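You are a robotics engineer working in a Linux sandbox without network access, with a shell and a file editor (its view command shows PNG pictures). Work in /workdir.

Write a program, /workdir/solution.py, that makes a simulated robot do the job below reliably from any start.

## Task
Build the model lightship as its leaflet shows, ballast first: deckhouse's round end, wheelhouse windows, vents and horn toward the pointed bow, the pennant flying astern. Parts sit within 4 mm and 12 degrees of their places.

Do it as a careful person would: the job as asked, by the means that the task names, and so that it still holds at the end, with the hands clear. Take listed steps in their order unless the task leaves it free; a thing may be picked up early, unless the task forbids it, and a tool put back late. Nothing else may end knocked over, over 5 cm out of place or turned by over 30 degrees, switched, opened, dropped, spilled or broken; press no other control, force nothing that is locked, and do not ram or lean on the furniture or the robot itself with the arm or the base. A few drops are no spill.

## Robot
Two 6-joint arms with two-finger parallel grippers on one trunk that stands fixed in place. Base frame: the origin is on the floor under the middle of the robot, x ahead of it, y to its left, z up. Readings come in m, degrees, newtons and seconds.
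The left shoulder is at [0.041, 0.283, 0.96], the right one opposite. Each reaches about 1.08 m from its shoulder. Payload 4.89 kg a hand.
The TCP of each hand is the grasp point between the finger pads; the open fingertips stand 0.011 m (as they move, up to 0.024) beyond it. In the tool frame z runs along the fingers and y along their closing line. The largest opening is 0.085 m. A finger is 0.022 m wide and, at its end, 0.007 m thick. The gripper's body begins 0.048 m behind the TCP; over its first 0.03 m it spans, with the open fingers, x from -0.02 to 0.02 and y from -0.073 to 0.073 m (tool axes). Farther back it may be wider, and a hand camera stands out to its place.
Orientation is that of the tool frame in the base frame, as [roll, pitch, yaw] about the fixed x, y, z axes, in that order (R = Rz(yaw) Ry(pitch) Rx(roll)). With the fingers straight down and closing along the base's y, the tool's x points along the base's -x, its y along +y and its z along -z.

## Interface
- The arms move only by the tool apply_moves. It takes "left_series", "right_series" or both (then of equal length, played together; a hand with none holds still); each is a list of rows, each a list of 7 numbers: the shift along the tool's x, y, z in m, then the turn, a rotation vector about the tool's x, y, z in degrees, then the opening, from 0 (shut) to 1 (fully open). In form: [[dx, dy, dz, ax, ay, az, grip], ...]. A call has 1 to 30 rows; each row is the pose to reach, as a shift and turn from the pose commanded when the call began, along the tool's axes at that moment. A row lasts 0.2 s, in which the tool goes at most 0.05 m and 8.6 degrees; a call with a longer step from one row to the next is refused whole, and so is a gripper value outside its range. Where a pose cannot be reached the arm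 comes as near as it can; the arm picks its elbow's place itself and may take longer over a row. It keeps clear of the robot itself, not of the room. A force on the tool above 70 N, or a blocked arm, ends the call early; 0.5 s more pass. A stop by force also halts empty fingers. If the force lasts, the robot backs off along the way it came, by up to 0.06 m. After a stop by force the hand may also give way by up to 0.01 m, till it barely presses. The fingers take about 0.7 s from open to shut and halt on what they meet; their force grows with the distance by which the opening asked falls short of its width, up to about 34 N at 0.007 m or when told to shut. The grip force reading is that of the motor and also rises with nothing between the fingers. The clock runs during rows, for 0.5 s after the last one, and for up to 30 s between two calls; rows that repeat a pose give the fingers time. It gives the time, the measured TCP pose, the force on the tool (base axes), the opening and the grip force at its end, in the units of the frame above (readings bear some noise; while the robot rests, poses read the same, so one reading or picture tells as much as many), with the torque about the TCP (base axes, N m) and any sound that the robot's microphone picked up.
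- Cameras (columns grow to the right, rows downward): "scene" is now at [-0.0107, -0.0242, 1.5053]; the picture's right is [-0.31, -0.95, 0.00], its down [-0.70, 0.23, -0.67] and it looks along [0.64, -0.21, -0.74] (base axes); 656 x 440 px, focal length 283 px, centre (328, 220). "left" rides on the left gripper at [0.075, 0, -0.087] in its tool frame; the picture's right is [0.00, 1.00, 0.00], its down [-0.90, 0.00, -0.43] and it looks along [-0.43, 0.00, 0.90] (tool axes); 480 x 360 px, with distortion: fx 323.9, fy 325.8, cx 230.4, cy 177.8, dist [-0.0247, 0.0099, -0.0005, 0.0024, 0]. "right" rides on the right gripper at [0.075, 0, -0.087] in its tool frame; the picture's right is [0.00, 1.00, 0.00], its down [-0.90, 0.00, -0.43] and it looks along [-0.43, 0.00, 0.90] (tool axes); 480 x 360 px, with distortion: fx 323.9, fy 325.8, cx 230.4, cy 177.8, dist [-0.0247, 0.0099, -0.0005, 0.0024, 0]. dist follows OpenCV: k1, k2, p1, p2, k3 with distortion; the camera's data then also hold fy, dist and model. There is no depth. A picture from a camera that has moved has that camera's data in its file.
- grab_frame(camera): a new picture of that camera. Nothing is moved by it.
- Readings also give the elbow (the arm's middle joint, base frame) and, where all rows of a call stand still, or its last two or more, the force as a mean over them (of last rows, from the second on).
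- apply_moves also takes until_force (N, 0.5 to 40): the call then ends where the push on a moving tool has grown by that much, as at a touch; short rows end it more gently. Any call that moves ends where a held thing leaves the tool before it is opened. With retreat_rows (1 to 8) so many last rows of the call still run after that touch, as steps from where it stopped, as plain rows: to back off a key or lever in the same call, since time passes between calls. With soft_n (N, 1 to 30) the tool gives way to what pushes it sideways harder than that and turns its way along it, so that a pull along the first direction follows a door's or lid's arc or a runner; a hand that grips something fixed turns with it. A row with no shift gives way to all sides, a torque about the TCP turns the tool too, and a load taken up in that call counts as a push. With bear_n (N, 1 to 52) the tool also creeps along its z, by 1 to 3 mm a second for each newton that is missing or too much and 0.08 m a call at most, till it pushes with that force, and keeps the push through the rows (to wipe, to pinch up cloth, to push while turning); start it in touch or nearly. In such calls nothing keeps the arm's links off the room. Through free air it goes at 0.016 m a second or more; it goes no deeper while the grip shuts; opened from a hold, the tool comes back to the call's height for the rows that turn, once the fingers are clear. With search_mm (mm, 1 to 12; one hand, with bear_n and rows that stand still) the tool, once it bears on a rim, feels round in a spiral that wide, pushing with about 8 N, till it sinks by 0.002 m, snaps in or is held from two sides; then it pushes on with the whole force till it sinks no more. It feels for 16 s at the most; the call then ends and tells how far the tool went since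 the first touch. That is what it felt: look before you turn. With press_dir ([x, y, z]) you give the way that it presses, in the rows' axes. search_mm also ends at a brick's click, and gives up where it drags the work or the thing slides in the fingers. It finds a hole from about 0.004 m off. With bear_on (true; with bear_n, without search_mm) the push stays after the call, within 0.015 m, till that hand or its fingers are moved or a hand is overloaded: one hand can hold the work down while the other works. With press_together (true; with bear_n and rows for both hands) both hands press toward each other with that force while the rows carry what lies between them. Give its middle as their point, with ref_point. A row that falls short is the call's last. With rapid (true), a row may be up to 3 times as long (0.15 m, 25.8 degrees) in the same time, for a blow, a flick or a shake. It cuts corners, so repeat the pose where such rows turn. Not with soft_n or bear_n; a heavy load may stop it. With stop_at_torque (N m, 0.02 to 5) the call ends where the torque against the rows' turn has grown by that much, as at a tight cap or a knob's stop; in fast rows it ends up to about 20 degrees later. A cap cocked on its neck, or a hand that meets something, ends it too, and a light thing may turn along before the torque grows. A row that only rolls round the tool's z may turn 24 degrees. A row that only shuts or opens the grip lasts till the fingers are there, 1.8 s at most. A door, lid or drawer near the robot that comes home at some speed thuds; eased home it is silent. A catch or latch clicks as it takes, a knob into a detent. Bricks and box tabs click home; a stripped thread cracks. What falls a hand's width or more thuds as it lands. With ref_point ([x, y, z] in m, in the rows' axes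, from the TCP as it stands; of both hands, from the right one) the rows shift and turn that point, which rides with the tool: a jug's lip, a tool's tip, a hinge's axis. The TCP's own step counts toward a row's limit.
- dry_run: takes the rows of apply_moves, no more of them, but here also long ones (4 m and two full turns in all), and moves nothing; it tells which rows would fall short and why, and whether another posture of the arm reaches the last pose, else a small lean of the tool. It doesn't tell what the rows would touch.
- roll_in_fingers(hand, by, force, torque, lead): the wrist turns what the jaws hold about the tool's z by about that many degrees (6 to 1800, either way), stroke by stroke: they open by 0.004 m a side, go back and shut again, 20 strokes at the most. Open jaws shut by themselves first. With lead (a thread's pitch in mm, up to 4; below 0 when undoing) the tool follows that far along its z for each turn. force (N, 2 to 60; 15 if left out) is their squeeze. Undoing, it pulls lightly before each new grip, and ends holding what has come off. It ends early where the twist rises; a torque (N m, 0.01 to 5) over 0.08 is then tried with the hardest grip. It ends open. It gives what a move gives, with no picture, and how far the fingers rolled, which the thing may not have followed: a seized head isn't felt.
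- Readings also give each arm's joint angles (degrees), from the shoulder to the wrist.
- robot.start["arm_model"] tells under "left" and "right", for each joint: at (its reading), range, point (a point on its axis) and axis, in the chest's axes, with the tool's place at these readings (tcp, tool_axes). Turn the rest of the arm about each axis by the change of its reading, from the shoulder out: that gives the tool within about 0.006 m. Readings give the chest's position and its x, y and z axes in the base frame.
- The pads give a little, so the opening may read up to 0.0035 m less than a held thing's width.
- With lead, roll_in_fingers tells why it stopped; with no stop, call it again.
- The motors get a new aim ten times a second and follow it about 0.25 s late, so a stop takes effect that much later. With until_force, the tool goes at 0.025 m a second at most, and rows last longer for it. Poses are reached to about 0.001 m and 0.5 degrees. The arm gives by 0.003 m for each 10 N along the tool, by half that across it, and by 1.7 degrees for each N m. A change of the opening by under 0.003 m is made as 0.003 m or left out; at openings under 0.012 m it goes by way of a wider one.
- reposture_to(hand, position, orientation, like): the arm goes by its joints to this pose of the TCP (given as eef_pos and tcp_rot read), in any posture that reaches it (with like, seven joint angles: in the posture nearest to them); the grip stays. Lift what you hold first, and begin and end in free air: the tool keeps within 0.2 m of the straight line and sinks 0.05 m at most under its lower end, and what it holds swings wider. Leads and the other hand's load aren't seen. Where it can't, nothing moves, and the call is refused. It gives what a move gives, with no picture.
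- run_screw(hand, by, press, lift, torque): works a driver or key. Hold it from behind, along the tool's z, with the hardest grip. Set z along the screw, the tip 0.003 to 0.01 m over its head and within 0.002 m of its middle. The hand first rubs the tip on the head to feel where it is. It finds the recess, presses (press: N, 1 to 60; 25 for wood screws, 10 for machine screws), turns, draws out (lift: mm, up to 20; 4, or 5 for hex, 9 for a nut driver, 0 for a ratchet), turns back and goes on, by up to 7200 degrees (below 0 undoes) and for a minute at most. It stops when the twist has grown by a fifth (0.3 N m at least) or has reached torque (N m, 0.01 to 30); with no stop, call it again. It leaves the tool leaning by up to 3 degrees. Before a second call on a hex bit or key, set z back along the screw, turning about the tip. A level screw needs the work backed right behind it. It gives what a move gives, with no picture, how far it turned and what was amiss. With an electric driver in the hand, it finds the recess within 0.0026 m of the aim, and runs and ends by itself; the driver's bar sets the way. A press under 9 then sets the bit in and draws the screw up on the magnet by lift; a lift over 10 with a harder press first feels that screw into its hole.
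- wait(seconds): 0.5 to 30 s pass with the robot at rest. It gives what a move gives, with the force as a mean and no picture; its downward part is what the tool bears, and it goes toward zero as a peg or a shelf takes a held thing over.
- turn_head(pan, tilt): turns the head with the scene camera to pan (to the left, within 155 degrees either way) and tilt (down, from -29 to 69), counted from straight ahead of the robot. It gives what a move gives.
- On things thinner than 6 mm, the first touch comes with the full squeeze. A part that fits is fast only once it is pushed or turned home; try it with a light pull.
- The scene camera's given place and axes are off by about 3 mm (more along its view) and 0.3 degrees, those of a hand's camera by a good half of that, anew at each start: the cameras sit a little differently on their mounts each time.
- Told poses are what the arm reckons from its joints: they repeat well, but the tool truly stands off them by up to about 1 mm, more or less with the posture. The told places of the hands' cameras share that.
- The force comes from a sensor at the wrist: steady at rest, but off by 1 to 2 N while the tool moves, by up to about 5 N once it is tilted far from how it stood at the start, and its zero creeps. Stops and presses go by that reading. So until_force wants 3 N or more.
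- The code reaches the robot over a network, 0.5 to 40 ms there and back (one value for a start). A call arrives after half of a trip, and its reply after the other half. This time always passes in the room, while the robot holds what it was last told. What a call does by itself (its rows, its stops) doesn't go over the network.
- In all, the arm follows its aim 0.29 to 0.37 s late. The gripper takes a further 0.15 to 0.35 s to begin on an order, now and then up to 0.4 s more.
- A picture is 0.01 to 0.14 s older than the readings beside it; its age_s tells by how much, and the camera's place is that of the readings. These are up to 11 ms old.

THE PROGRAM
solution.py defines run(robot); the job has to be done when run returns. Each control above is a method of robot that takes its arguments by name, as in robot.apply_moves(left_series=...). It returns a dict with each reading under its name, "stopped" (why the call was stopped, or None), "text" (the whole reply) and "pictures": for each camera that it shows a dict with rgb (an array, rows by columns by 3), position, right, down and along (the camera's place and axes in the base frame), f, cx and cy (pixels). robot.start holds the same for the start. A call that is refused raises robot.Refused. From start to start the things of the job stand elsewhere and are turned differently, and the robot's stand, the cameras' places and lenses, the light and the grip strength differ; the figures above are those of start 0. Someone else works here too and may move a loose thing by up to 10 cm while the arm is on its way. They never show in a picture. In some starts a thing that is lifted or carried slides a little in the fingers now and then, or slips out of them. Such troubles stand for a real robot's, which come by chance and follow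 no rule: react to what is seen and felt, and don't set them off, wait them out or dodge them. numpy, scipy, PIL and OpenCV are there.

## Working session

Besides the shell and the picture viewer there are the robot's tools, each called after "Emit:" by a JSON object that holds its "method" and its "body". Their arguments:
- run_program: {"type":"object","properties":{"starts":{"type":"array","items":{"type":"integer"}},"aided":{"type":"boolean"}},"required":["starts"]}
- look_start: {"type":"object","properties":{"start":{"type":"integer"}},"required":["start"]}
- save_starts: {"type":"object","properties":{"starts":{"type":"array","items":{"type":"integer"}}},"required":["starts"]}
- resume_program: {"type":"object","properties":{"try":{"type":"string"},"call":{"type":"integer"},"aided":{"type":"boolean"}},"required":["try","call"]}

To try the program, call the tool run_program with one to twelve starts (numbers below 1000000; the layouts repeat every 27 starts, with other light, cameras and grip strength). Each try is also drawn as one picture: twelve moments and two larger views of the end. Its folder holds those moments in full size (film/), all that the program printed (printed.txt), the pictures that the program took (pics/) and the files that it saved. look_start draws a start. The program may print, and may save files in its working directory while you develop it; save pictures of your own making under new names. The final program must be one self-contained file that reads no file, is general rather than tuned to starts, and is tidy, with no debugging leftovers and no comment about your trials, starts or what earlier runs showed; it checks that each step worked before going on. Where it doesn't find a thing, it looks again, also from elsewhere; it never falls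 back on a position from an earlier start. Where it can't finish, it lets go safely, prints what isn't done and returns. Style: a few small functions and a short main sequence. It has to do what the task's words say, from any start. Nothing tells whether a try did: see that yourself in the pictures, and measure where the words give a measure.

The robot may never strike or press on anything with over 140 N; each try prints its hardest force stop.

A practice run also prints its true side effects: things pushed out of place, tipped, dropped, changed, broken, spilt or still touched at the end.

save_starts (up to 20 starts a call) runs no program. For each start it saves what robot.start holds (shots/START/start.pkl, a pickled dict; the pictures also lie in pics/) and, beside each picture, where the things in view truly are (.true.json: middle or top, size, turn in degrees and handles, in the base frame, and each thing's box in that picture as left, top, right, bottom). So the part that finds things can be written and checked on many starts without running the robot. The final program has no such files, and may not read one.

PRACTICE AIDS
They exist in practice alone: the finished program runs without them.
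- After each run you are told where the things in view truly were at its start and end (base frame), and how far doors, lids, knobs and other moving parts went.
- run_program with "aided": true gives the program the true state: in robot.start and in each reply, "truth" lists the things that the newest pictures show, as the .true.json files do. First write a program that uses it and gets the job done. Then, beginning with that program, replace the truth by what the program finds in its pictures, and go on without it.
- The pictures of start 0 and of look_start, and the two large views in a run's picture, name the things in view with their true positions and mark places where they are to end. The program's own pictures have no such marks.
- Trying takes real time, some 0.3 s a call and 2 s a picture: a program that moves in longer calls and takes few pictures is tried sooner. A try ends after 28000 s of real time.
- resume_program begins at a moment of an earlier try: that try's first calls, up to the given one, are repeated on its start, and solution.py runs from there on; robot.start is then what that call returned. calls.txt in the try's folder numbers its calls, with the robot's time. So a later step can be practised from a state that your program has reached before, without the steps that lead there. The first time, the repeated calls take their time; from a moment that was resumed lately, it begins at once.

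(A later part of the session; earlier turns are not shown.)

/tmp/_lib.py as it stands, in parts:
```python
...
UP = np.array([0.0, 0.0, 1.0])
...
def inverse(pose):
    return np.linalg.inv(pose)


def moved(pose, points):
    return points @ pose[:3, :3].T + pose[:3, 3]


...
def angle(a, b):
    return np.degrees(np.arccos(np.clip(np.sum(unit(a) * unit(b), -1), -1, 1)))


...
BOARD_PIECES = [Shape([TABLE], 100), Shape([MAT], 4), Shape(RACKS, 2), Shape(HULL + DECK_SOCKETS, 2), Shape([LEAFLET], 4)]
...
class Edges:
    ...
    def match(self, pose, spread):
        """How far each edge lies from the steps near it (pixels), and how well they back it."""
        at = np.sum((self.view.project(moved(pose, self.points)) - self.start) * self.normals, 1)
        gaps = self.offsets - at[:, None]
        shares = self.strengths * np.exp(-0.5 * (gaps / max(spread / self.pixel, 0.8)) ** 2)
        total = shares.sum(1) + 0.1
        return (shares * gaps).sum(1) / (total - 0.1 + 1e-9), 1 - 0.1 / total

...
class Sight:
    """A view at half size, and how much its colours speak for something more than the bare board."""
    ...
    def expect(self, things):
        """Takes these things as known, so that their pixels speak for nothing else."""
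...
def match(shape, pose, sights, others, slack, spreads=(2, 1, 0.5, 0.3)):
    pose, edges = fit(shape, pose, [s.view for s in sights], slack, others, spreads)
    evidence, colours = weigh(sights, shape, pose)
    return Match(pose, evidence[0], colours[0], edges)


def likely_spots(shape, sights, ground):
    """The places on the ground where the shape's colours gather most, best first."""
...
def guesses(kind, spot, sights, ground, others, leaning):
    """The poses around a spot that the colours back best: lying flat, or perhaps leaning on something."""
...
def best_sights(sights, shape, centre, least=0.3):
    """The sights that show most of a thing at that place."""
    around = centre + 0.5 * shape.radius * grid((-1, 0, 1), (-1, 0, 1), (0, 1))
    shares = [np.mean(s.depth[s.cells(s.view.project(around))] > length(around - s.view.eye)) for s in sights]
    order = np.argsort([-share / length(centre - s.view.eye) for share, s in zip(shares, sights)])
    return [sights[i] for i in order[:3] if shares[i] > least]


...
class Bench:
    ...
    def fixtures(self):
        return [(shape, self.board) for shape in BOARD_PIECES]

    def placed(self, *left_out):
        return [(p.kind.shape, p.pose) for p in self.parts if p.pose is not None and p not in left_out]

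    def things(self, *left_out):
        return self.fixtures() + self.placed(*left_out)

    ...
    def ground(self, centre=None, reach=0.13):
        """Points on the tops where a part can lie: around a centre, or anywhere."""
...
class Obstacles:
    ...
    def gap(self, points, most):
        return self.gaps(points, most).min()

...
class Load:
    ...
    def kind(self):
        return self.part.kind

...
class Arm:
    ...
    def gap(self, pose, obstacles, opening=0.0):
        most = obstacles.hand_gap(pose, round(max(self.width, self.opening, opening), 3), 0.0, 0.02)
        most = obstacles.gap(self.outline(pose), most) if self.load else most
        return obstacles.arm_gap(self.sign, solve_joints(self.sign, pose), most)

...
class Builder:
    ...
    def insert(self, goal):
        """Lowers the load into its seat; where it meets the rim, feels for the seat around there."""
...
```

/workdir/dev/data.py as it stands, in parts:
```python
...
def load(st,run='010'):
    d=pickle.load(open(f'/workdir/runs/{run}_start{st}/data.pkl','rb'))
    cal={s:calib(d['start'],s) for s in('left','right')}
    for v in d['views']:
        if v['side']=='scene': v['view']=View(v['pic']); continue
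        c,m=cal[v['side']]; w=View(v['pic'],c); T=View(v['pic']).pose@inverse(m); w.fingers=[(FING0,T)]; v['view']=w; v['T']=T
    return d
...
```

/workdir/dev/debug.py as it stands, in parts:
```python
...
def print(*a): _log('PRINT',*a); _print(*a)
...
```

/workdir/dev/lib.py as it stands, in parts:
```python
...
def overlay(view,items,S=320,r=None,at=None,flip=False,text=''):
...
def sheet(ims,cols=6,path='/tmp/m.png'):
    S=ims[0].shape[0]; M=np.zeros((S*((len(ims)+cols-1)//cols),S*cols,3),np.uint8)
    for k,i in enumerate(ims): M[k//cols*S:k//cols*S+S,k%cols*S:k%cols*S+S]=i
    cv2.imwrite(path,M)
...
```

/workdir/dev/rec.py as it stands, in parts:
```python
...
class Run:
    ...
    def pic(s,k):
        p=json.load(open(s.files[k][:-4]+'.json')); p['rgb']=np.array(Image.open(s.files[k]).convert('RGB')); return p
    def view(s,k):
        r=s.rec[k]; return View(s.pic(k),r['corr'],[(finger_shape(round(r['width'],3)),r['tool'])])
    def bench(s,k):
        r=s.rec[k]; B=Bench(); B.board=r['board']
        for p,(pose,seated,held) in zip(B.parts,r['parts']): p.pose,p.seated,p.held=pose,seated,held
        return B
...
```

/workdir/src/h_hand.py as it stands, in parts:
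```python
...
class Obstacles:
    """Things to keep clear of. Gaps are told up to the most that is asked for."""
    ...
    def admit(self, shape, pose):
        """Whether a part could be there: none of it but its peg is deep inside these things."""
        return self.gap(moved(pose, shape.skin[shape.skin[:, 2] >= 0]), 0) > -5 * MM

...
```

```bash
cd /workdir; export OMP_NUM_THREADS=1; cat dev/lib.py | head -60; cat > /tmp/a.py <<'E'
import sys; sys.path.insert(0,'/workdir/dev')
from rec import *
from lib import *
R=Run('031_start305')
ims=[]
for k in (15,16,17,18,21,22):
    ims.append(R.pic(k)['rgb'])
sheet(ims,3)
E
python3 /tmp/a.py
```

```text
import glob
_src=''.join(open(f).read() for f in sorted(glob.glob('/workdir/src/*.py')))
open('/tmp/_lib.py','w').write(_src)
exec(compile(_src,'/tmp/_lib.py','exec'))
np.set_printoptions(precision=2,suppress=True,linewidth=160)
def overlay(view,items,S=320,r=None,at=None,flip=False,text=''):
    shape,pose=items[0]
    c=moved(pose,shape.middle) if at is None else at
    uv=view.project(c); r=r or shape.radius*1.15*view.focal/view.local(c)[2]; k=S/2/r
    s=-1 if flip else 1
    M=np.array([[s*k,0,S/2-s*k*uv[0]],[0,s*k,S/2-s*k*uv[1]]])
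    im=cv2.warpAffine(np.clip(255*(view.image[...,::-1]/255)**0.75,0,255).astype('u1'),M,(S,S),flags=cv2.INTER_CUBIC)
    for (shape,pose),col in zip(items,[(0,255,0),(255,0,255),(255,255,0)]+[(0,255,255)]*30):
        p,t,w=shape.outline(moved(inverse(pose),view.eye)); P=moved(pose,p)
        if not len(P): continue
        ok=view.shows(P)
        for q,ww in zip(view.project(P)[ok]@M[:,:2].T+M[:,2],w[ok]):
            x,y=int(round(q[0])),int(round(q[1]))
            if 0<=x<S-1 and 0<=y<S-1: im[y:y+1+(S>300),x:x+1+(S>300)]=col
    cv2.putText(im,text,(3,12),0,0.42,(0,255,255),1)
    return im
def sheet(ims,cols=6,path='/tmp/m.png'):
    S=ims[0].shape[0]; M=np.zeros((S*((len(ims)+cols-1)//cols),S*cols,3),np.uint8)
    for k,i in enumerate(ims): M[k//cols*S:k//cols*S+S,k%cols*S:k%cols*S+S]=i
    cv2.imwrite(path,M)
def tcp_of(r,side):
    return shift(*r[side+'_eef_pos'])@turn('xyz',r[side+'_tcp_rot'])
def fit_params(make,params,obs,sigma,rounds=5,slack=(3,3,3,5,5,5),spreads=(1,0.7,0.5,0.4,0.3,0.3,0.3,0.3),spacing=1.5,prior=None):
    """obs: list of [pose,views,others,slack]; joint GN over params with poses eliminated"""
    names=list(params); p=np.array([params[n] for n in names],float); p0=p.copy()
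    for it in range(rounds):
        sp=spreads[it]*MM
        shape=Shape(make(**dict(zip(names,p))),spacing)
        alts=[]
        for k in range(len(p)):
            q=p.copy(); q[k]+=0.05; alts.append(make(**dict(zip(names,q))))
        base=make(**dict(zip(names,p))); V=np.vstack([s[1] for s in base])*MM; dV=np.array([(np.vstack([s[1] for s in a])*MM-V)/0.05 for a in alts])
        # displacement field of edge samples via segment end points
        segs=[];off=0
        for s in base:
            h=ConvexHull(s[1]*MM)
            for f,c in np.ndindex(h.neighbors.shape):
                nn=h.equations[[f,h.neighbors[f,c]],:3]
                if f<h.neighbors[f,c] and nn[0]@nn[1]<0.9999:
                    i,j=np.delete(h.simplices[f],c); cnt=int(np.ceil(length(h.points[j]-h.points[i])/(spacing*MM)))
                    segs+=[(off+i,off+j,(a+.5)/cnt) for a in range(cnt)]
            off+=len(s[1])
        segs=np.array(segs); I=segs[:,0].astype(int);J=segs[:,1].astype(int);A=segs[:,2:]
        dE=dV[:,I]*(1-A)+dV[:,J]*A
        from scipy.spatial import cKDTree
        tree=cKDTree(shape.edge)
        N=np.eye(len(p))/sigma**2; g=(p0-p)/sigma**2; sc=[]
        for o in obs:
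            if len(o)<5: o.append(o[0].copy())
            o[0],s_=fit(shape,o[0],o[1],o[3],o[2],spreads=(sp/MM*2,sp/MM)); sc.append(s_)
            n=np.zeros((6+len(p),)*2); b=np.zeros(6+len(p)); piv=moved(o[0],shape.middle)
            st=(np.array(o[3])*np.repeat([MM,np.pi/180],3))**-2.0
            n[:6,:6]+=np.diag(st); b[:6]-=st*np.append(piv-moved(o[4],shape.middle),rotation_vector(o[0]@inverse(o[4])))
            for v in o[1]:
                e=Edges(v,shape,o[0],2.5*sp,o[2])Traceback (most recent call last):
  File "/tmp/a.py", line 8, in <module>
    sheet(ims,3)
    ~~~~~^^^^^^^
  File "/workdir/dev/lib.py", line 24, in sheet
    for k,i in enumerate(ims): M[k//cols*S:k//cols*S+S,k%cols*S:k%cols*S+S]=i
                               ~^^^^^^^^^^^^^^^^^^^^^^^^^^^^^^^^^^^^^^^^^^^
ValueError: could not broadcast input array from shape (360,480,3) into shape (360,360,3)
```

View /tmp/m.png

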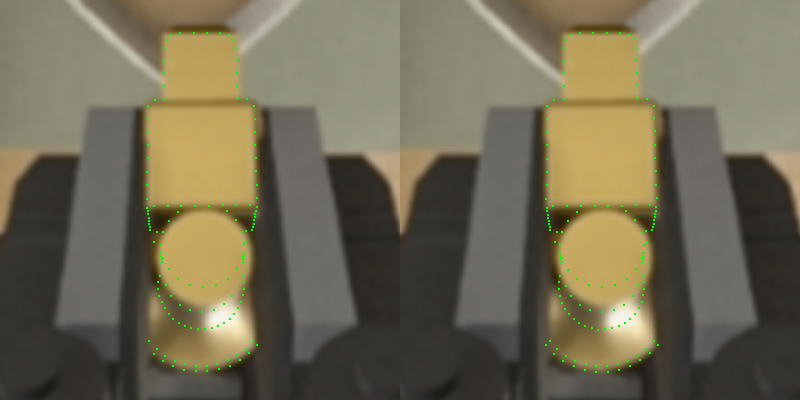

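```bash
cd /workdir; export OMP_NUM_THREADS=1; cat > /tmp/a.py <<'E'
import sys; sys.path.insert(0,'/workdir/dev')
from rec import *
R=Run('031_start305')
ims=[R.pic(k)['rgb'][...,::-1] for k in (17,18,21,22,20,23)]
cv2.imwrite('/tmp/m.png',np.vstack([np.hstack(ims[:3]),np.hstack(ims[3:])]))
E
python3 /tmp/a.py
```

```text
(no output)
```

View /tmp/m.png

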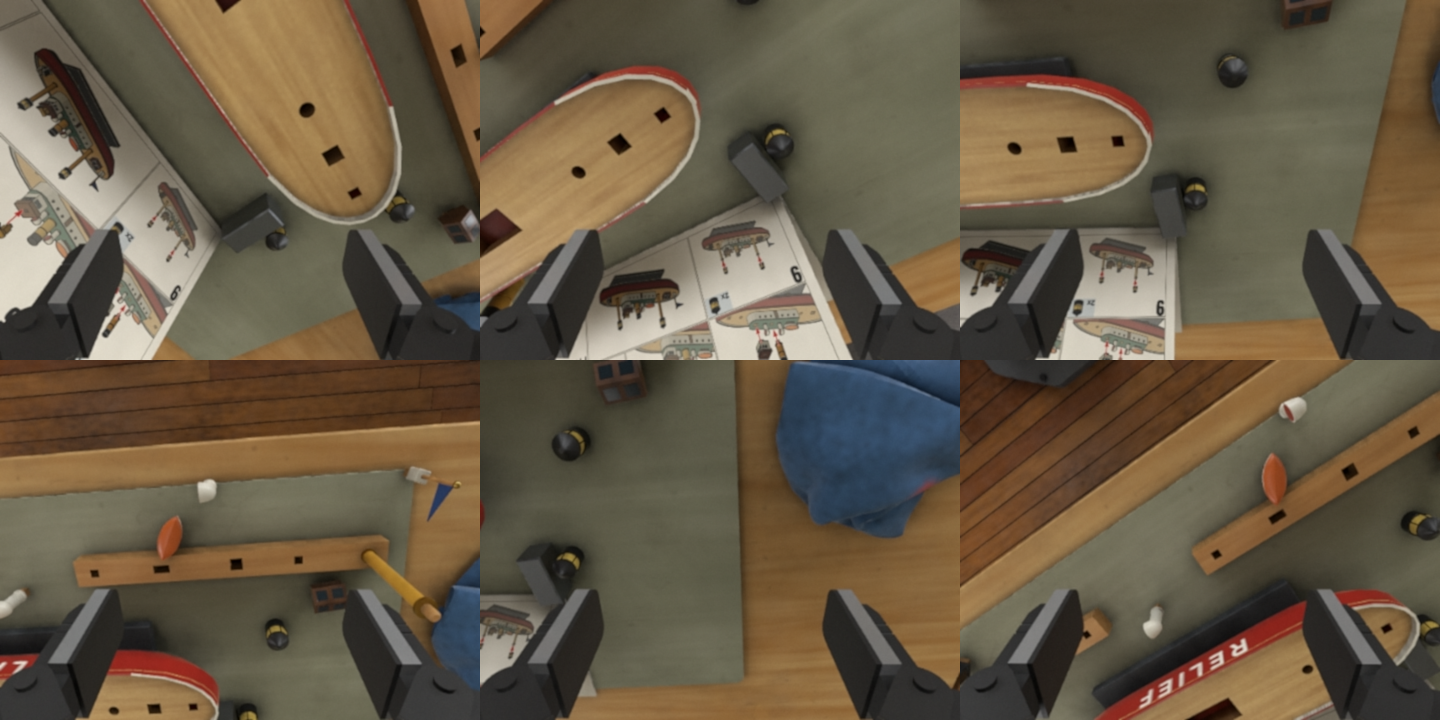

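```bash
cd /workdir; export OMP_NUM_THREADS=1; cat src/h_hand.py; cat > /tmp/a.py <<'E'
import sys; sys.path.insert(0,'/workdir/dev')
from rec import *
R=Run('031_start305')
B=R.bench(19); part=B.parts[0]
sights=[Sight(R.view(k),B.fixtures(),np.array([105.,105,85])) for k in (17,18)]
for s in sights: s.expect(B.placed())
shape=part.kind.shape; others=B.things(part)[2:]; solid=Obstacles(others); ground=B.ground()
ims=[]
for spot in islice(likely_spots(shape,sights,ground),3):
    near=best_sights(sights,shape,spot+0.015*UP)
    print('spot',moved(inverse(B.board),spot)*1000,len(near))
    if not near: continue
    for pose in guesses(part.kind,spot,near,ground,solid,True):
        m=match(shape,pose,near,others,(4,4,3,8,8,12))
        print('  ',moved(inverse(B.board)@m.pose,shape.middle)*1000,f'tilt {angle(m.pose[:3,2],UP):.0f} q{m.quality:.2f} e{m.edges:.2f} c{m.colours:.1f} ev{m.evidence:.0f}',solid.admit(shape,m.pose))
        if len(ims)<12: ims+=[overlay(s.view,[(shape,m.pose)],240) for s in near]
sheet(ims,6)
E
python3 /tmp/a.py
```

```text
# ---------------------------------------------------------------- room for the hand

PLAY = 3 * MM       # between each open finger and a part
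BACK_OFF = 0.06     # the straight way to and from a grasp
HOVER = 0.02        # of a part over its seat, and over the ground when it is lifted
LEEWAY = 4 * MM     # of a part over the ground when it is laid down, should the fingers touch first
HAND_EYE = np.array([0.075, 0, -0.087])


def fingertip(width):
    """How far the fingertips stand beyond the TCP at that opening."""
    return np.sqrt((57.1 * MM) ** 2 - (width / 2 - 4.9 * MM) ** 2) - 31.5 * MM


@cache
def hand_boxes(width, play=0.0):
    """Low and high corners of boxes around one half (y > 0) of the hand, its finger first."""
    inner, outer, tip = width / 2 / MM, (width / 2 + play) / MM, fingertip(width) / MM
    return MM * np.array([
        [(-11, inner, tip - 60), (11, outer + 7, tip)], [(-8, inner, tip - 60), (8, outer + 14.5, tip - 7)],
        [(-19.5, inner, -60), (19.5, outer + 18, tip - 37)], [(-14, inner, -60), (14, outer + 32, tip - 40)],
        [(-14, inner, -60), (14, outer / 2 + 50, tip - 50)], [(-22, 0, -150), (22, 64 + outer / 4, -47)],
        [(-40, 0, -150), (40, 40, -72)], [(-58, 0, -150), (97, 24, -76)]])


@cache
def hand_corners(width, play=0.0):
    corners = np.array([corner for ends in hand_boxes(width, play) for corner in product(*ends.T)])
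    return np.vstack([corners, corners * (1, -1, 1)])


@cache
def finger_shape(width):
    return Shape([box('black', *(ends * (1, side, 1) / MM).T) for ends in hand_boxes(width)[:4] for side in (1, -1)], 20)


def gap_to_boxes(points, boxes, most):
    """The least distance of points in the tool's frame from the hand's boxes."""
    points = np.column_stack([points[:, 0], np.abs(points[:, 1]), points[:, 2]])
    points = points[np.all((points > boxes.min((0, 1)) - most) & (points < boxes.max((0, 1)) + most), 1)]
    return length(np.maximum(np.maximum(boxes[:, :1] - points, points - boxes[:, 1:]), 0)).min(initial=most)


class Obstacles:
    """Things to keep clear of. Gaps are told up to the most that is asked for."""

    def __init__(self, things):
        self.things = [(shape, inverse(pose)) for shape, pose in things]
        self.skin = np.vstack([moved(pose, shape.skin) for shape, pose in things])

    def gaps(self, points, most):
        gaps = np.full(len(points), most, float)
        for shape, into in self.things:
            local = moved(into, points)
            near = np.all((local > shape.low - most) & (local < shape.high + most), 1)
            if near.any():
                gaps[near] = np.minimum(gaps[near], shape.distance(local[near]))
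        return gaps

    def gap(self, points, most):
        return self.gaps(points, most).min()

    def admit(self, shape, pose):
        """Whether a part could be there: none of it but its peg is deep inside these things."""
        return self.gap(moved(pose, shape.skin[shape.skin[:, 2] >= 0]), 0) > -5 * MM

    def hand_gap(self, tool, width, play, most):
        most = gap_to_boxes(moved(inverse(tool), self.skin), hand_boxes(width, play), most)
        return self.gap(moved(tool, hand_corners(width, play)), most) if most > 0 else 0

    def arm_gap(self, sign, joints, most):
        return self.gap(arm_chain(sign, joints)[1], most + 0.055) - 0.055


spot [-210.   95.    0.] 2
   [-211.61  104.25   13.64] tilt 92 q0.71 e0.56 c1.5 ev3254 False
   [-211.61  104.25   13.64] tilt 88 q0.71 e0.56 c1.5 ev3254 False
   [-209.88  103.3    15.77] tilt 2 q0.80 e0.64 c1.7 ev3346 False
   [-209.88  103.3    15.77] tilt 178 q0.80 e0.64 c1.7 ev3346 False
   [-209.88  103.3    15.77] tilt 178 q0.80 e0.64 c1.7 ev3346 False
   [-209.88  103.3    15.77] tilt 2 q0.80 e0.64 c1.7 ev3346 False
   [-209.88  103.3    15.77] tilt 178 q0.80 e0.64 c1.7 ev3346 False
   [-209.88  103.3    15.77] tilt 178 q0.80 e0.64 c1.7 ev3346 False
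spot [-220.  130.   -0.] 2
   [-209.88  103.36   15.73] tilt 178 q0.81 e0.64 c1.7 ev3409 False
   [-211.19  104.49   14.13] tilt 97 q0.70 e0.55 c1.5 ev3226 False
   [-211.19  104.49   14.13] tilt 83 q0.70 e0.55 c1.5 ev3226 False
   [-209.88  103.36   15.73] tilt 2 q0.81 e0.64 c1.7 ev3409 False
   [-209.88  103.36   15.73] tilt 178 q0.81 e0.64 c1.7 ev3409 False
   [-209.88  103.36   15.73] tilt 178 q0.81 e0.64 c1.7 ev3409 False
   [-211.33  104.55   13.92] tilt 96 q0.70 e0.55 c1.5 ev3250 False
   [-211.33  104.55   13.92] tilt 84 q0.70 e0.55 c1.5 ev3250 False
spot [-200.   60.    0.] 2
   [-209.57   79.09   14.12] tilt 98 q0.38 e0.34 c0.4 ev916 True
   [-209.57   79.09   14.12] tilt 82 q0.38 e0.34 c0.4 ev916 True
   [-207.73   79.26   15.71] tilt 2 q0.44 e0.38 c0.6 ev1134 True
   [-207.73   79.26   15.71] tilt 178 q0.44 e0.38 c0.6 ev1134 True
   [-207.73   79.26   15.71] tilt 178 q0.44 e0.38 c0.6 ev1134 True
   [-207.84   79.18   15.47] tilt 2 q0.44 e0.38 c0.6 ev1106 True
   [-207.83   79.17   15.49] tilt 178 q0.44 e0.38 c0.6 ev1106 True
   [-207.83   79.15   15.49] tilt 178 q0.44 e0.38 c0.6 ev1109 True
```

View /tmp/m.png

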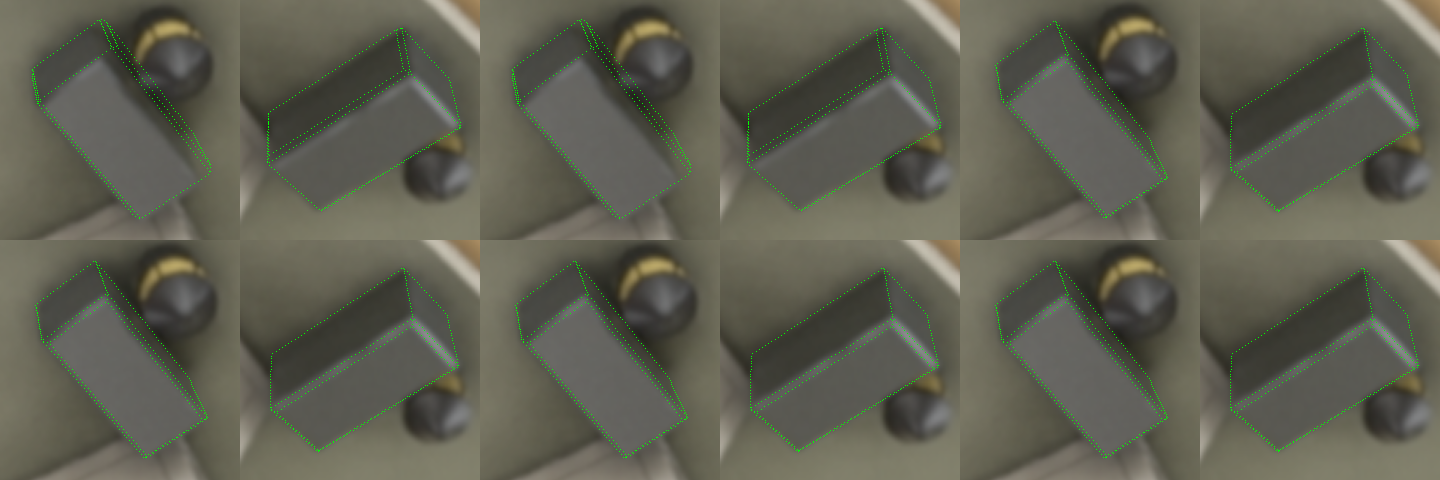

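```bash
cd /workdir; export OMP_NUM_THREADS=1; cat src/c_models.py; cat >> /tmp/a.py <<'E'
pose=guesses(part.kind,next(likely_spots(shape,sights,ground)),sights,ground,solid,True)[2]
m=match(shape,pose,sights,others,(4,4,3,8,8,12))
for i,t in enumerate(others): print(i,Obstacles([t]).gap(moved(m.pose,shape.skin),0.02)*1000)
E
python3 /tmp/a.py | tail -20
```

```text
# ---------------------------------------------------------------- the kit
# A part's origin is the middle of the face that it sits on; +x points to the bow.
# The board, with the hull and the leaflet on it, has its origin on the mat under the hull.

FORWARD, ACROSS = turn('y', 90), turn('x', 90)
MAT_THICKNESS, RACK_TOP, RACK_LINE, DECK = 6, 20, -120, 80


def mirrored(points):
    return [(x, side * y) for x, y in points for side in (1, -1)]


def lifeboat_ring(long, wide, z):
    return [(long * x, side * wide * (1 - abs(x) ** 2.37), z) for x in np.linspace(-1, 1, 9) for side in (1, -1)]


@dataclass(eq=False)
class Kind:
    """A sort of part.

    grips: where it can be held, as (centre, closing axis, width); axis 'r' is any across z.
    symmetry: how many turns about z look alike (0 for a round part).
    depth: how far it goes into its seat.
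    rolls: whether it can roll between the pads, so that its peg should stay in sight.
    """
    name: str
    solids: list
    grips: list
    symmetry: int
    depth: float
    rolls: bool = False

    @cached_property
    def shape(self):
        return Shape(self.solids)

    @cached_property
    def rests(self):
        """The turns in which it can lie on a level top, upright first."""
        hull, turns = ConvexHull(self.shape.corners), [np.eye(4)]
        heights = -hull.equations @ np.append(self.shape.centre_of_mass, 1)
        for up, height in sorted(zip(-hull.equations[:, :3], heights), key=lambda rest: rest[1]):
            if (hull.equations @ np.append(self.shape.centre_of_mass - height * up, 1)).max() < 0.3 * MM:
                up = np.array([np.hypot(*up[:2]), 0, up[2]]) if self.symmetry == 0 else up
                twins = [up, up * (-1, -1, 1)][:self.symmetry or 1]
                if min(angle(twin, known[2, :3]) for twin in twins for known in turns) > 22:
                    turns.append(tipped(up))
        return turns


BALLAST = Kind('ballast', [
    ('grey', np.array([(x, y, z) for inset, z in ((1.5, 0), (0, 1.5), (0, 30.5), (1.5, 32))
                       for x, y in mirrored([(inset - 30, 13 - inset), (30 - inset, 13 - inset)])]))],
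    [((0, 0, 31), 'y', 26), ((0, 0, 31), 'x', 60), ((0, 0, 16), 'y', 26), ((0, 0, 16), 'x', 60), ((0, 0, 16), 'z', 32)],
    2, 20)

HOUSE_OUTLINE = mirrored([(-85, 25), (68, 25), (79, 19), (85, 7.7)])
DECKHOUSE = Kind('deckhouse', [
    prism('white', HOUSE_OUTLINE, (1, 0), (1, 28.1)), prism('green', HOUSE_OUTLINE, (1, 28.1), (1, 30)),
    socket(62, 30, 14.3, 14.3), socket(29, 30, 8.3, 8.3), socket(4, 30, 12), socket(-22, 30, 8.3, 8.3),
    socket(-59, 30, 16.3, 8.3), box('brown', (-15.5, -4.5), 25.1, (2, 24)), box('hole', 30.2, 13.2, (-0.05, 0.5)),
    *(put(lathe('pane', (3, -25.1), (3, 25.1), sides=8), x, 0, 19, ACROSS) for x in (-70, -50, -30, 10, 30, 50))],
    [((x, 0, 20), 'y', 50) for x in (0, -25, 25, -50, 50)] + [((x, y, 15), 'z', 30) for x in (50, -50) for y in (12, -12)],
    1, 12)

VENT = Kind('cowl vent', [
    peg(4, 4, 11.7), lathe('white', (7, 0), (6.55, 1.8)), lathe('white', (6.55, 1), (6.55, 28.3)),
    put(lathe('white', (8.9, 7), (8.2, 0.5), (6.3, -4.9), (2.5, -7.5)), 0, 0, 28.3, FORWARD),
    put(lathe('red', (7.6, 6), (7.6, 7.1)), 0, 0, 28.3, FORWARD)],
    [((0, 0, 28.3), 'x', 14.6), ((4, 0, 28.3), 'y', 17.8), ((0, 0, 10), 'r', 13.2), ((2, 0, 12.8), 'z', 48.7)], 1, 11.5)

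LIFEBOAT = Kind('lifeboat', [
    peg(8, 4, 12), box('brown', 12.8, 6.8, (0, 3.9)),
    ('white', np.array(lifeboat_ring(24.4, 10.4, 15) + lifeboat_ring(21.8, 8.3, 6) + [(19.5, 0, 3.4), (-19.5, 0, 3.4)])),
    ('orange', np.array(lifeboat_ring(24.4, 10.4, 15) + [(20.3, 0, 19.6), (-20.3, 0, 19.6)]))],
    [((0, 0, 14), 'y', 20.8), ((0, 0, 14), 'x', 48.8), ((0, 0, -6), 'x', 16)], 2, 12, rolls=True)

FUNNEL = Kind('funnel', [
    lathe('peg', (5.9, 0), (5.9, -10.3), (4.9, -11.8)), lathe('yellow', (11.3, 0), (11.3, 1.4), (10.4, 3.4)),
    lathe('yellow', (10.4, 1), (10.4, 45.7)), lathe('black', (10.4, 45.7), (11.2, 60))],
    [((0, 0, 55), 'r', 22.5), ((0, 0, 28), 'r', 21)], 0, 12)

WHEELHOUSE = Kind('wheelhouse', [
    peg(7, 7, 12.4), box('white', 15.8, 17.7, (0, 24.8)), box('brown', 18, 20, (24.8, 35.2)),
    socket(0, 35.2, 8.3, 8.3), box('brown', (-15.9, 0), 5.6, (0.4, 21.8)),
    *(box('pane', (0, 15.9), (y - 4, y + 4), (12, 21.3)) for y in (-10.5, 0, 10.5)),
    *(box('pane', (x - 4, x + 4), 17.8, (12, 21.3)) for x in (8, -2))],
    [((0, 0, 30), 'y', 40), ((0, 0, 30), 'x', 36), ((0, 0, 12), 'y', 35.6), ((0, 0, 12), 'x', 31.8),
     ((0, 0, 11.4), 'z', 47.6)], 1, 12)

HORN = Kind('fog horn', [
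    peg(4, 4, 8.9, 'brass'), box('brass', 5.7, 5.7, (0, 11.6)),
    *(put(solid, 0, 0, 16.2, FORWARD) for solid in (
        lathe('brass', (4.2, -8.1), (4.2, 6.2)), lathe('brass', (4.2, 6.2), (5, 13)),
        lathe('brass', (5, 13), (8.8, 20.1)), lathe('black', (8.2, 19.6), (8.2, 20.2))))],
    [((0, 0, 8), 'y', 11.8), *(((6, y, 16.2), 'x', 28.3) for y in (0, 2.5, -2.5)),
     *(((0, y, 5), 'x', 11.8) for y in (2.5, -2.5)), ((0, 0, 6), 'z', 29.8)], 1, 9)

PENNANT = Kind('pennant', [
    peg(4, 4, 11.7), box('white', 5.9, 5.9, (0, 15.7)), lathe('peg', (2, 15.7), (2, 62.4), sides=10),
    lathe('brass', (1, 60.6), (2.4, 62), (2.4, 64), (1, 65.4), sides=10),
    ('blue', np.array([(x, y, z) for x, z in ((-2, 41.8), (-2, 59.9), (-34, 49.6)) for y in (-0.6, 0.6)]))],
    [((0, 0, 11), 'y', 11.8), ((0, 0, 11), 'x', 11.8)], 1, 12)

WINDLASS = Kind('windlass', [
    peg(6, 6, 12), box('black', 10.7, 12.7, (0, 3.5)),
    box('black', 7.7, (9, 11.7), (3.5, 24.3)), box('black', 7.7, (-11.7, -9), (3.5, 24.3)),
    *(put(solid, 0, 0, 16.7, ACROSS) for solid in (
        lathe('brass', (5.8, -9), (5.8, 9)), lathe('green', (8.4, 4.9), (8.4, 7.1)),
        lathe('green', (8.4, -7.1), (8.4, -4.9))))],
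    [((0, 0, 17), 'y', 23.8), ((0, 0, 16.7), 'x', 16.9), ((0, 0, 2), 'x', 21.6), ((0, 0, 6.5), 'z', 37.1)], 2, 12)

SKYLIGHT = Kind('skylight', [
    peg(6, 6, 12), box('brown', 15.8, 13.8, (0, 12)),
    ('brown', np.array([(x, y, z) for x in (-16.7, 16.7) for y, z in ((-14.6, 12), (14.6, 12), (0, 19.6))])),
    *(('pane', np.array([(a * x, b * y, 19.6 - 0.52 * y + t) for x, y, t in product((2.5, 13.5), (3.2, 12.2), (-0.5, 0.3))]))
      for a, b in product((1, -1), (1, -1)))],
    [((0, 0, 17), 'x', 33.6), ((0, 0, 12), 'y', 29.6), ((0, 0, 12.5), 'x', 33.6), ((0, 0, 3.8), 'z', 31.6)], 2, 12)

MAST = Kind('mast', [
    lathe('peg', (5, 0), (5, -15.5), (4, -17)), lathe('brass', (6.6, 0), (6.6, 3.9)),
    lathe('yellow', (5.8, 3.9), (5.5, 100.7)), lathe('brass', (7.9, 100.7), (7.9, 103.8)),
    lathe('peg', (4, 103.8), (4, 114), (3, 115.5))],
    [((0, 0, 102), 'r', 15.8), ((0, 0, 70), 'r', 11.4)], 0, 17)

LANTERN = Kind('lantern', [
    lathe('black', (11.5, 0), (11.5, 14)), lathe('lens', (10.7, 14), (10.7, 25.6)),
    lathe('black', (12, 25.6), (12, 26.9), (4, 32.8)), lathe('black', (4, 32.8), (2, 37), sides=10)],
    [((0, 0, 24), 'r', 24), ((0, 0, 8), 'r', 23), ((0, 0, 18.5), 'z', 37)], 0, 11.5)

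# The leaflet's steps: (kind, the step that it sits on or None for the hull, x and z of its seat there).
STEPS = [(BALLAST, None, 0, DECK - 20), (DECKHOUSE, None, 0, DECK),
         (VENT, 1, 29, 30), (VENT, 1, -22, 30), (LIFEBOAT, 1, -59, 30),
         (FUNNEL, 1, 4, 30), (WHEELHOUSE, 1, 62, 30), (HORN, 6, 0, 35.2),
         (PENNANT, None, -186, DECK), (WINDLASS, None, 155, DECK), (SKYLIGHT, None, -148, DECK),
         (MAST, None, 108, DECK), (MAST, None, -108, DECK), (LANTERN, 11, 0, 103.8), (LANTERN, 12, 0, 103.8)]

# The racks' sockets: x, length, width (None if round), and the kinds that stand in them.
RACK_SOCKETS = [(-370, 10, None, [MAST]), (380, 10, None, [MAST]), (325, 12, None, [FUNNEL]),
                (268, 14.2, 14.2, [WHEELHOUSE]), (-160, 16.2, 8.2, [LIFEBOAT]),
                *((x, 12.2, 12.2, [SKYLIGHT, WINDLASS]) for x in (-237, 140)),
                *((x, 8.2, 8.2, [VENT, HORN, PENNANT]) for x in (-300, -90, 80, 200))]

STERN = [(-133, 46.5, 82), (-163, 41, 84), (-184, 33, 85), (-199, 23, 86), (-207, 12, 86), (-210, 0, 86)]
BOW = [(130, 42, 83), (155, 33, 86), (183, 19, 89), (210, 0, 91)]
DECK_OUTLINE = mirrored([point[:2] for point in STERN + BOW] + [(-100, 48), (70, 48), (105, 46)])


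def rim(start, end, side):
    return 'white', np.array([(x - inset * np.sign(x), side * (y - inset), z) for x, y, top in (start, end)
                              for inset in (0, 2.5) for z in (DECK, top)])


DECK_SOCKETS = [socket(-186, DECK, 8.2, 8.2), socket(-148, DECK, 12.2, 12.2), socket(-108, DECK, 10),
                socket(0, DECK, 60.3, 26.3), socket(108, DECK, 10), socket(155, DECK, 12.2, 12.2)]
RACKS = [box('wood', span, (RACK_LINE - 14, RACK_LINE + 14), (0, RACK_TOP)) for span in ((-390.5, -70), (60, 400.5))]
RACKS += [socket(x, RACK_TOP, long, wide, RACK_LINE) for x, long, wide, _ in RACK_SOCKETS]
MAT = box('mat', 420, (-200, 320), (-MAT_THICKNESS, 0))
HULL = [prism('wood', DECK_OUTLINE, (0.99, DECK - 1), (0.99, DECK)), box('black', 133, 50, (0, 12)),
        box('black', 110, 25, (12, 40)),
        ('red', np.array([(a * x, b * y, z) for a, b, z in ((1, 1.02, DECK - 1), (0.95, 0.98, 50), (0.85, 0.5, 28))
                          for x, y in DECK_OUTLINE])),
        *(rim(*pair, side) for end in (STERN, BOW) for pair in zip(end, end[1:]) for side in (1, -1))]
LEAFLET = 'other', np.array([(x, y, z) for x in (-211, 211) for y, z in ((122.5, 0), (267, 291), (272, 291), (300, 0))])

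TABLE = box('table', 1000, 1000, (-50, -MAT_THICKNESS))

BOARD_PIECES = [Shape([TABLE], 100), Shape([MAT], 4), Shape(RACKS, 2), Shape(HULL + DECK_SOCKETS, 2), Shape([LEAFLET], 4)]
LANDMARKS = Shape(DECK_SOCKETS + RACKS + [MAT])
WHOLE_BOARD = Shape(HULL + RACKS + [MAT], 6)


   [-207.84   79.18   15.47] tilt 2 q0.44 e0.38 c0.6 ev1106 True
   [-207.83   79.17   15.49] tilt 178 q0.44 e0.38 c0.6 ev1106 True
   [-207.83   79.15   15.49] tilt 178 q0.44 e0.38 c0.6 ev1109 True
0 20.0
1 20.0
2 -6.475435104221106
3 20.0
4 20.0
5 20.0
6 20.0
7 20.0
8 20.0
9 20.0
10 20.0
11 20.0
12 20.0
13 20.0
14 20.0
15 20.0
16 5.334671586751938
```

```bash
cd /workdir; export OMP_NUM_THREADS=1; cat > /tmp/a.py <<'E'
import sys; sys.path.insert(0,'/workdir/dev')
from rec import *
R=Run('031_start305')
B=R.bench(31)
ims=[]
at=moved(B.board,np.array([-.211,.13,0.01]))
for k in (2,3,12,13,17,18,21,22):
    v=R.view(k)
    ims.append(overlay(v,[(BOARD_PIECES[4],B.board)],330,r=70,at=at,text=str(k)))
sheet(ims,4)
E
python3 /tmp/a.py; python3 - <<'E'
import json,glob
for s in (0,1,8):
    for f in glob.glob(f'/workdir/shots/{s}/pics/*scene.true.json'):
        d=json.load(open(f)); d=d if isinstance(d,list) else d.get('things',d)
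        print([t for t in d if 'leaf' in t['name'] or 'hull' in t['name']])
E
```

```text
[]
[{'name': 'lightship hull', 'centre': [0.798, -0.014, 0.791], 'size': [0.42, 0.1, 0.091], 'yaw': -92.0, 'tilt': 0, 'foot_top_z': [0.746, 0.837], 'box': [259, 178, 390, 217]}]
[]
```

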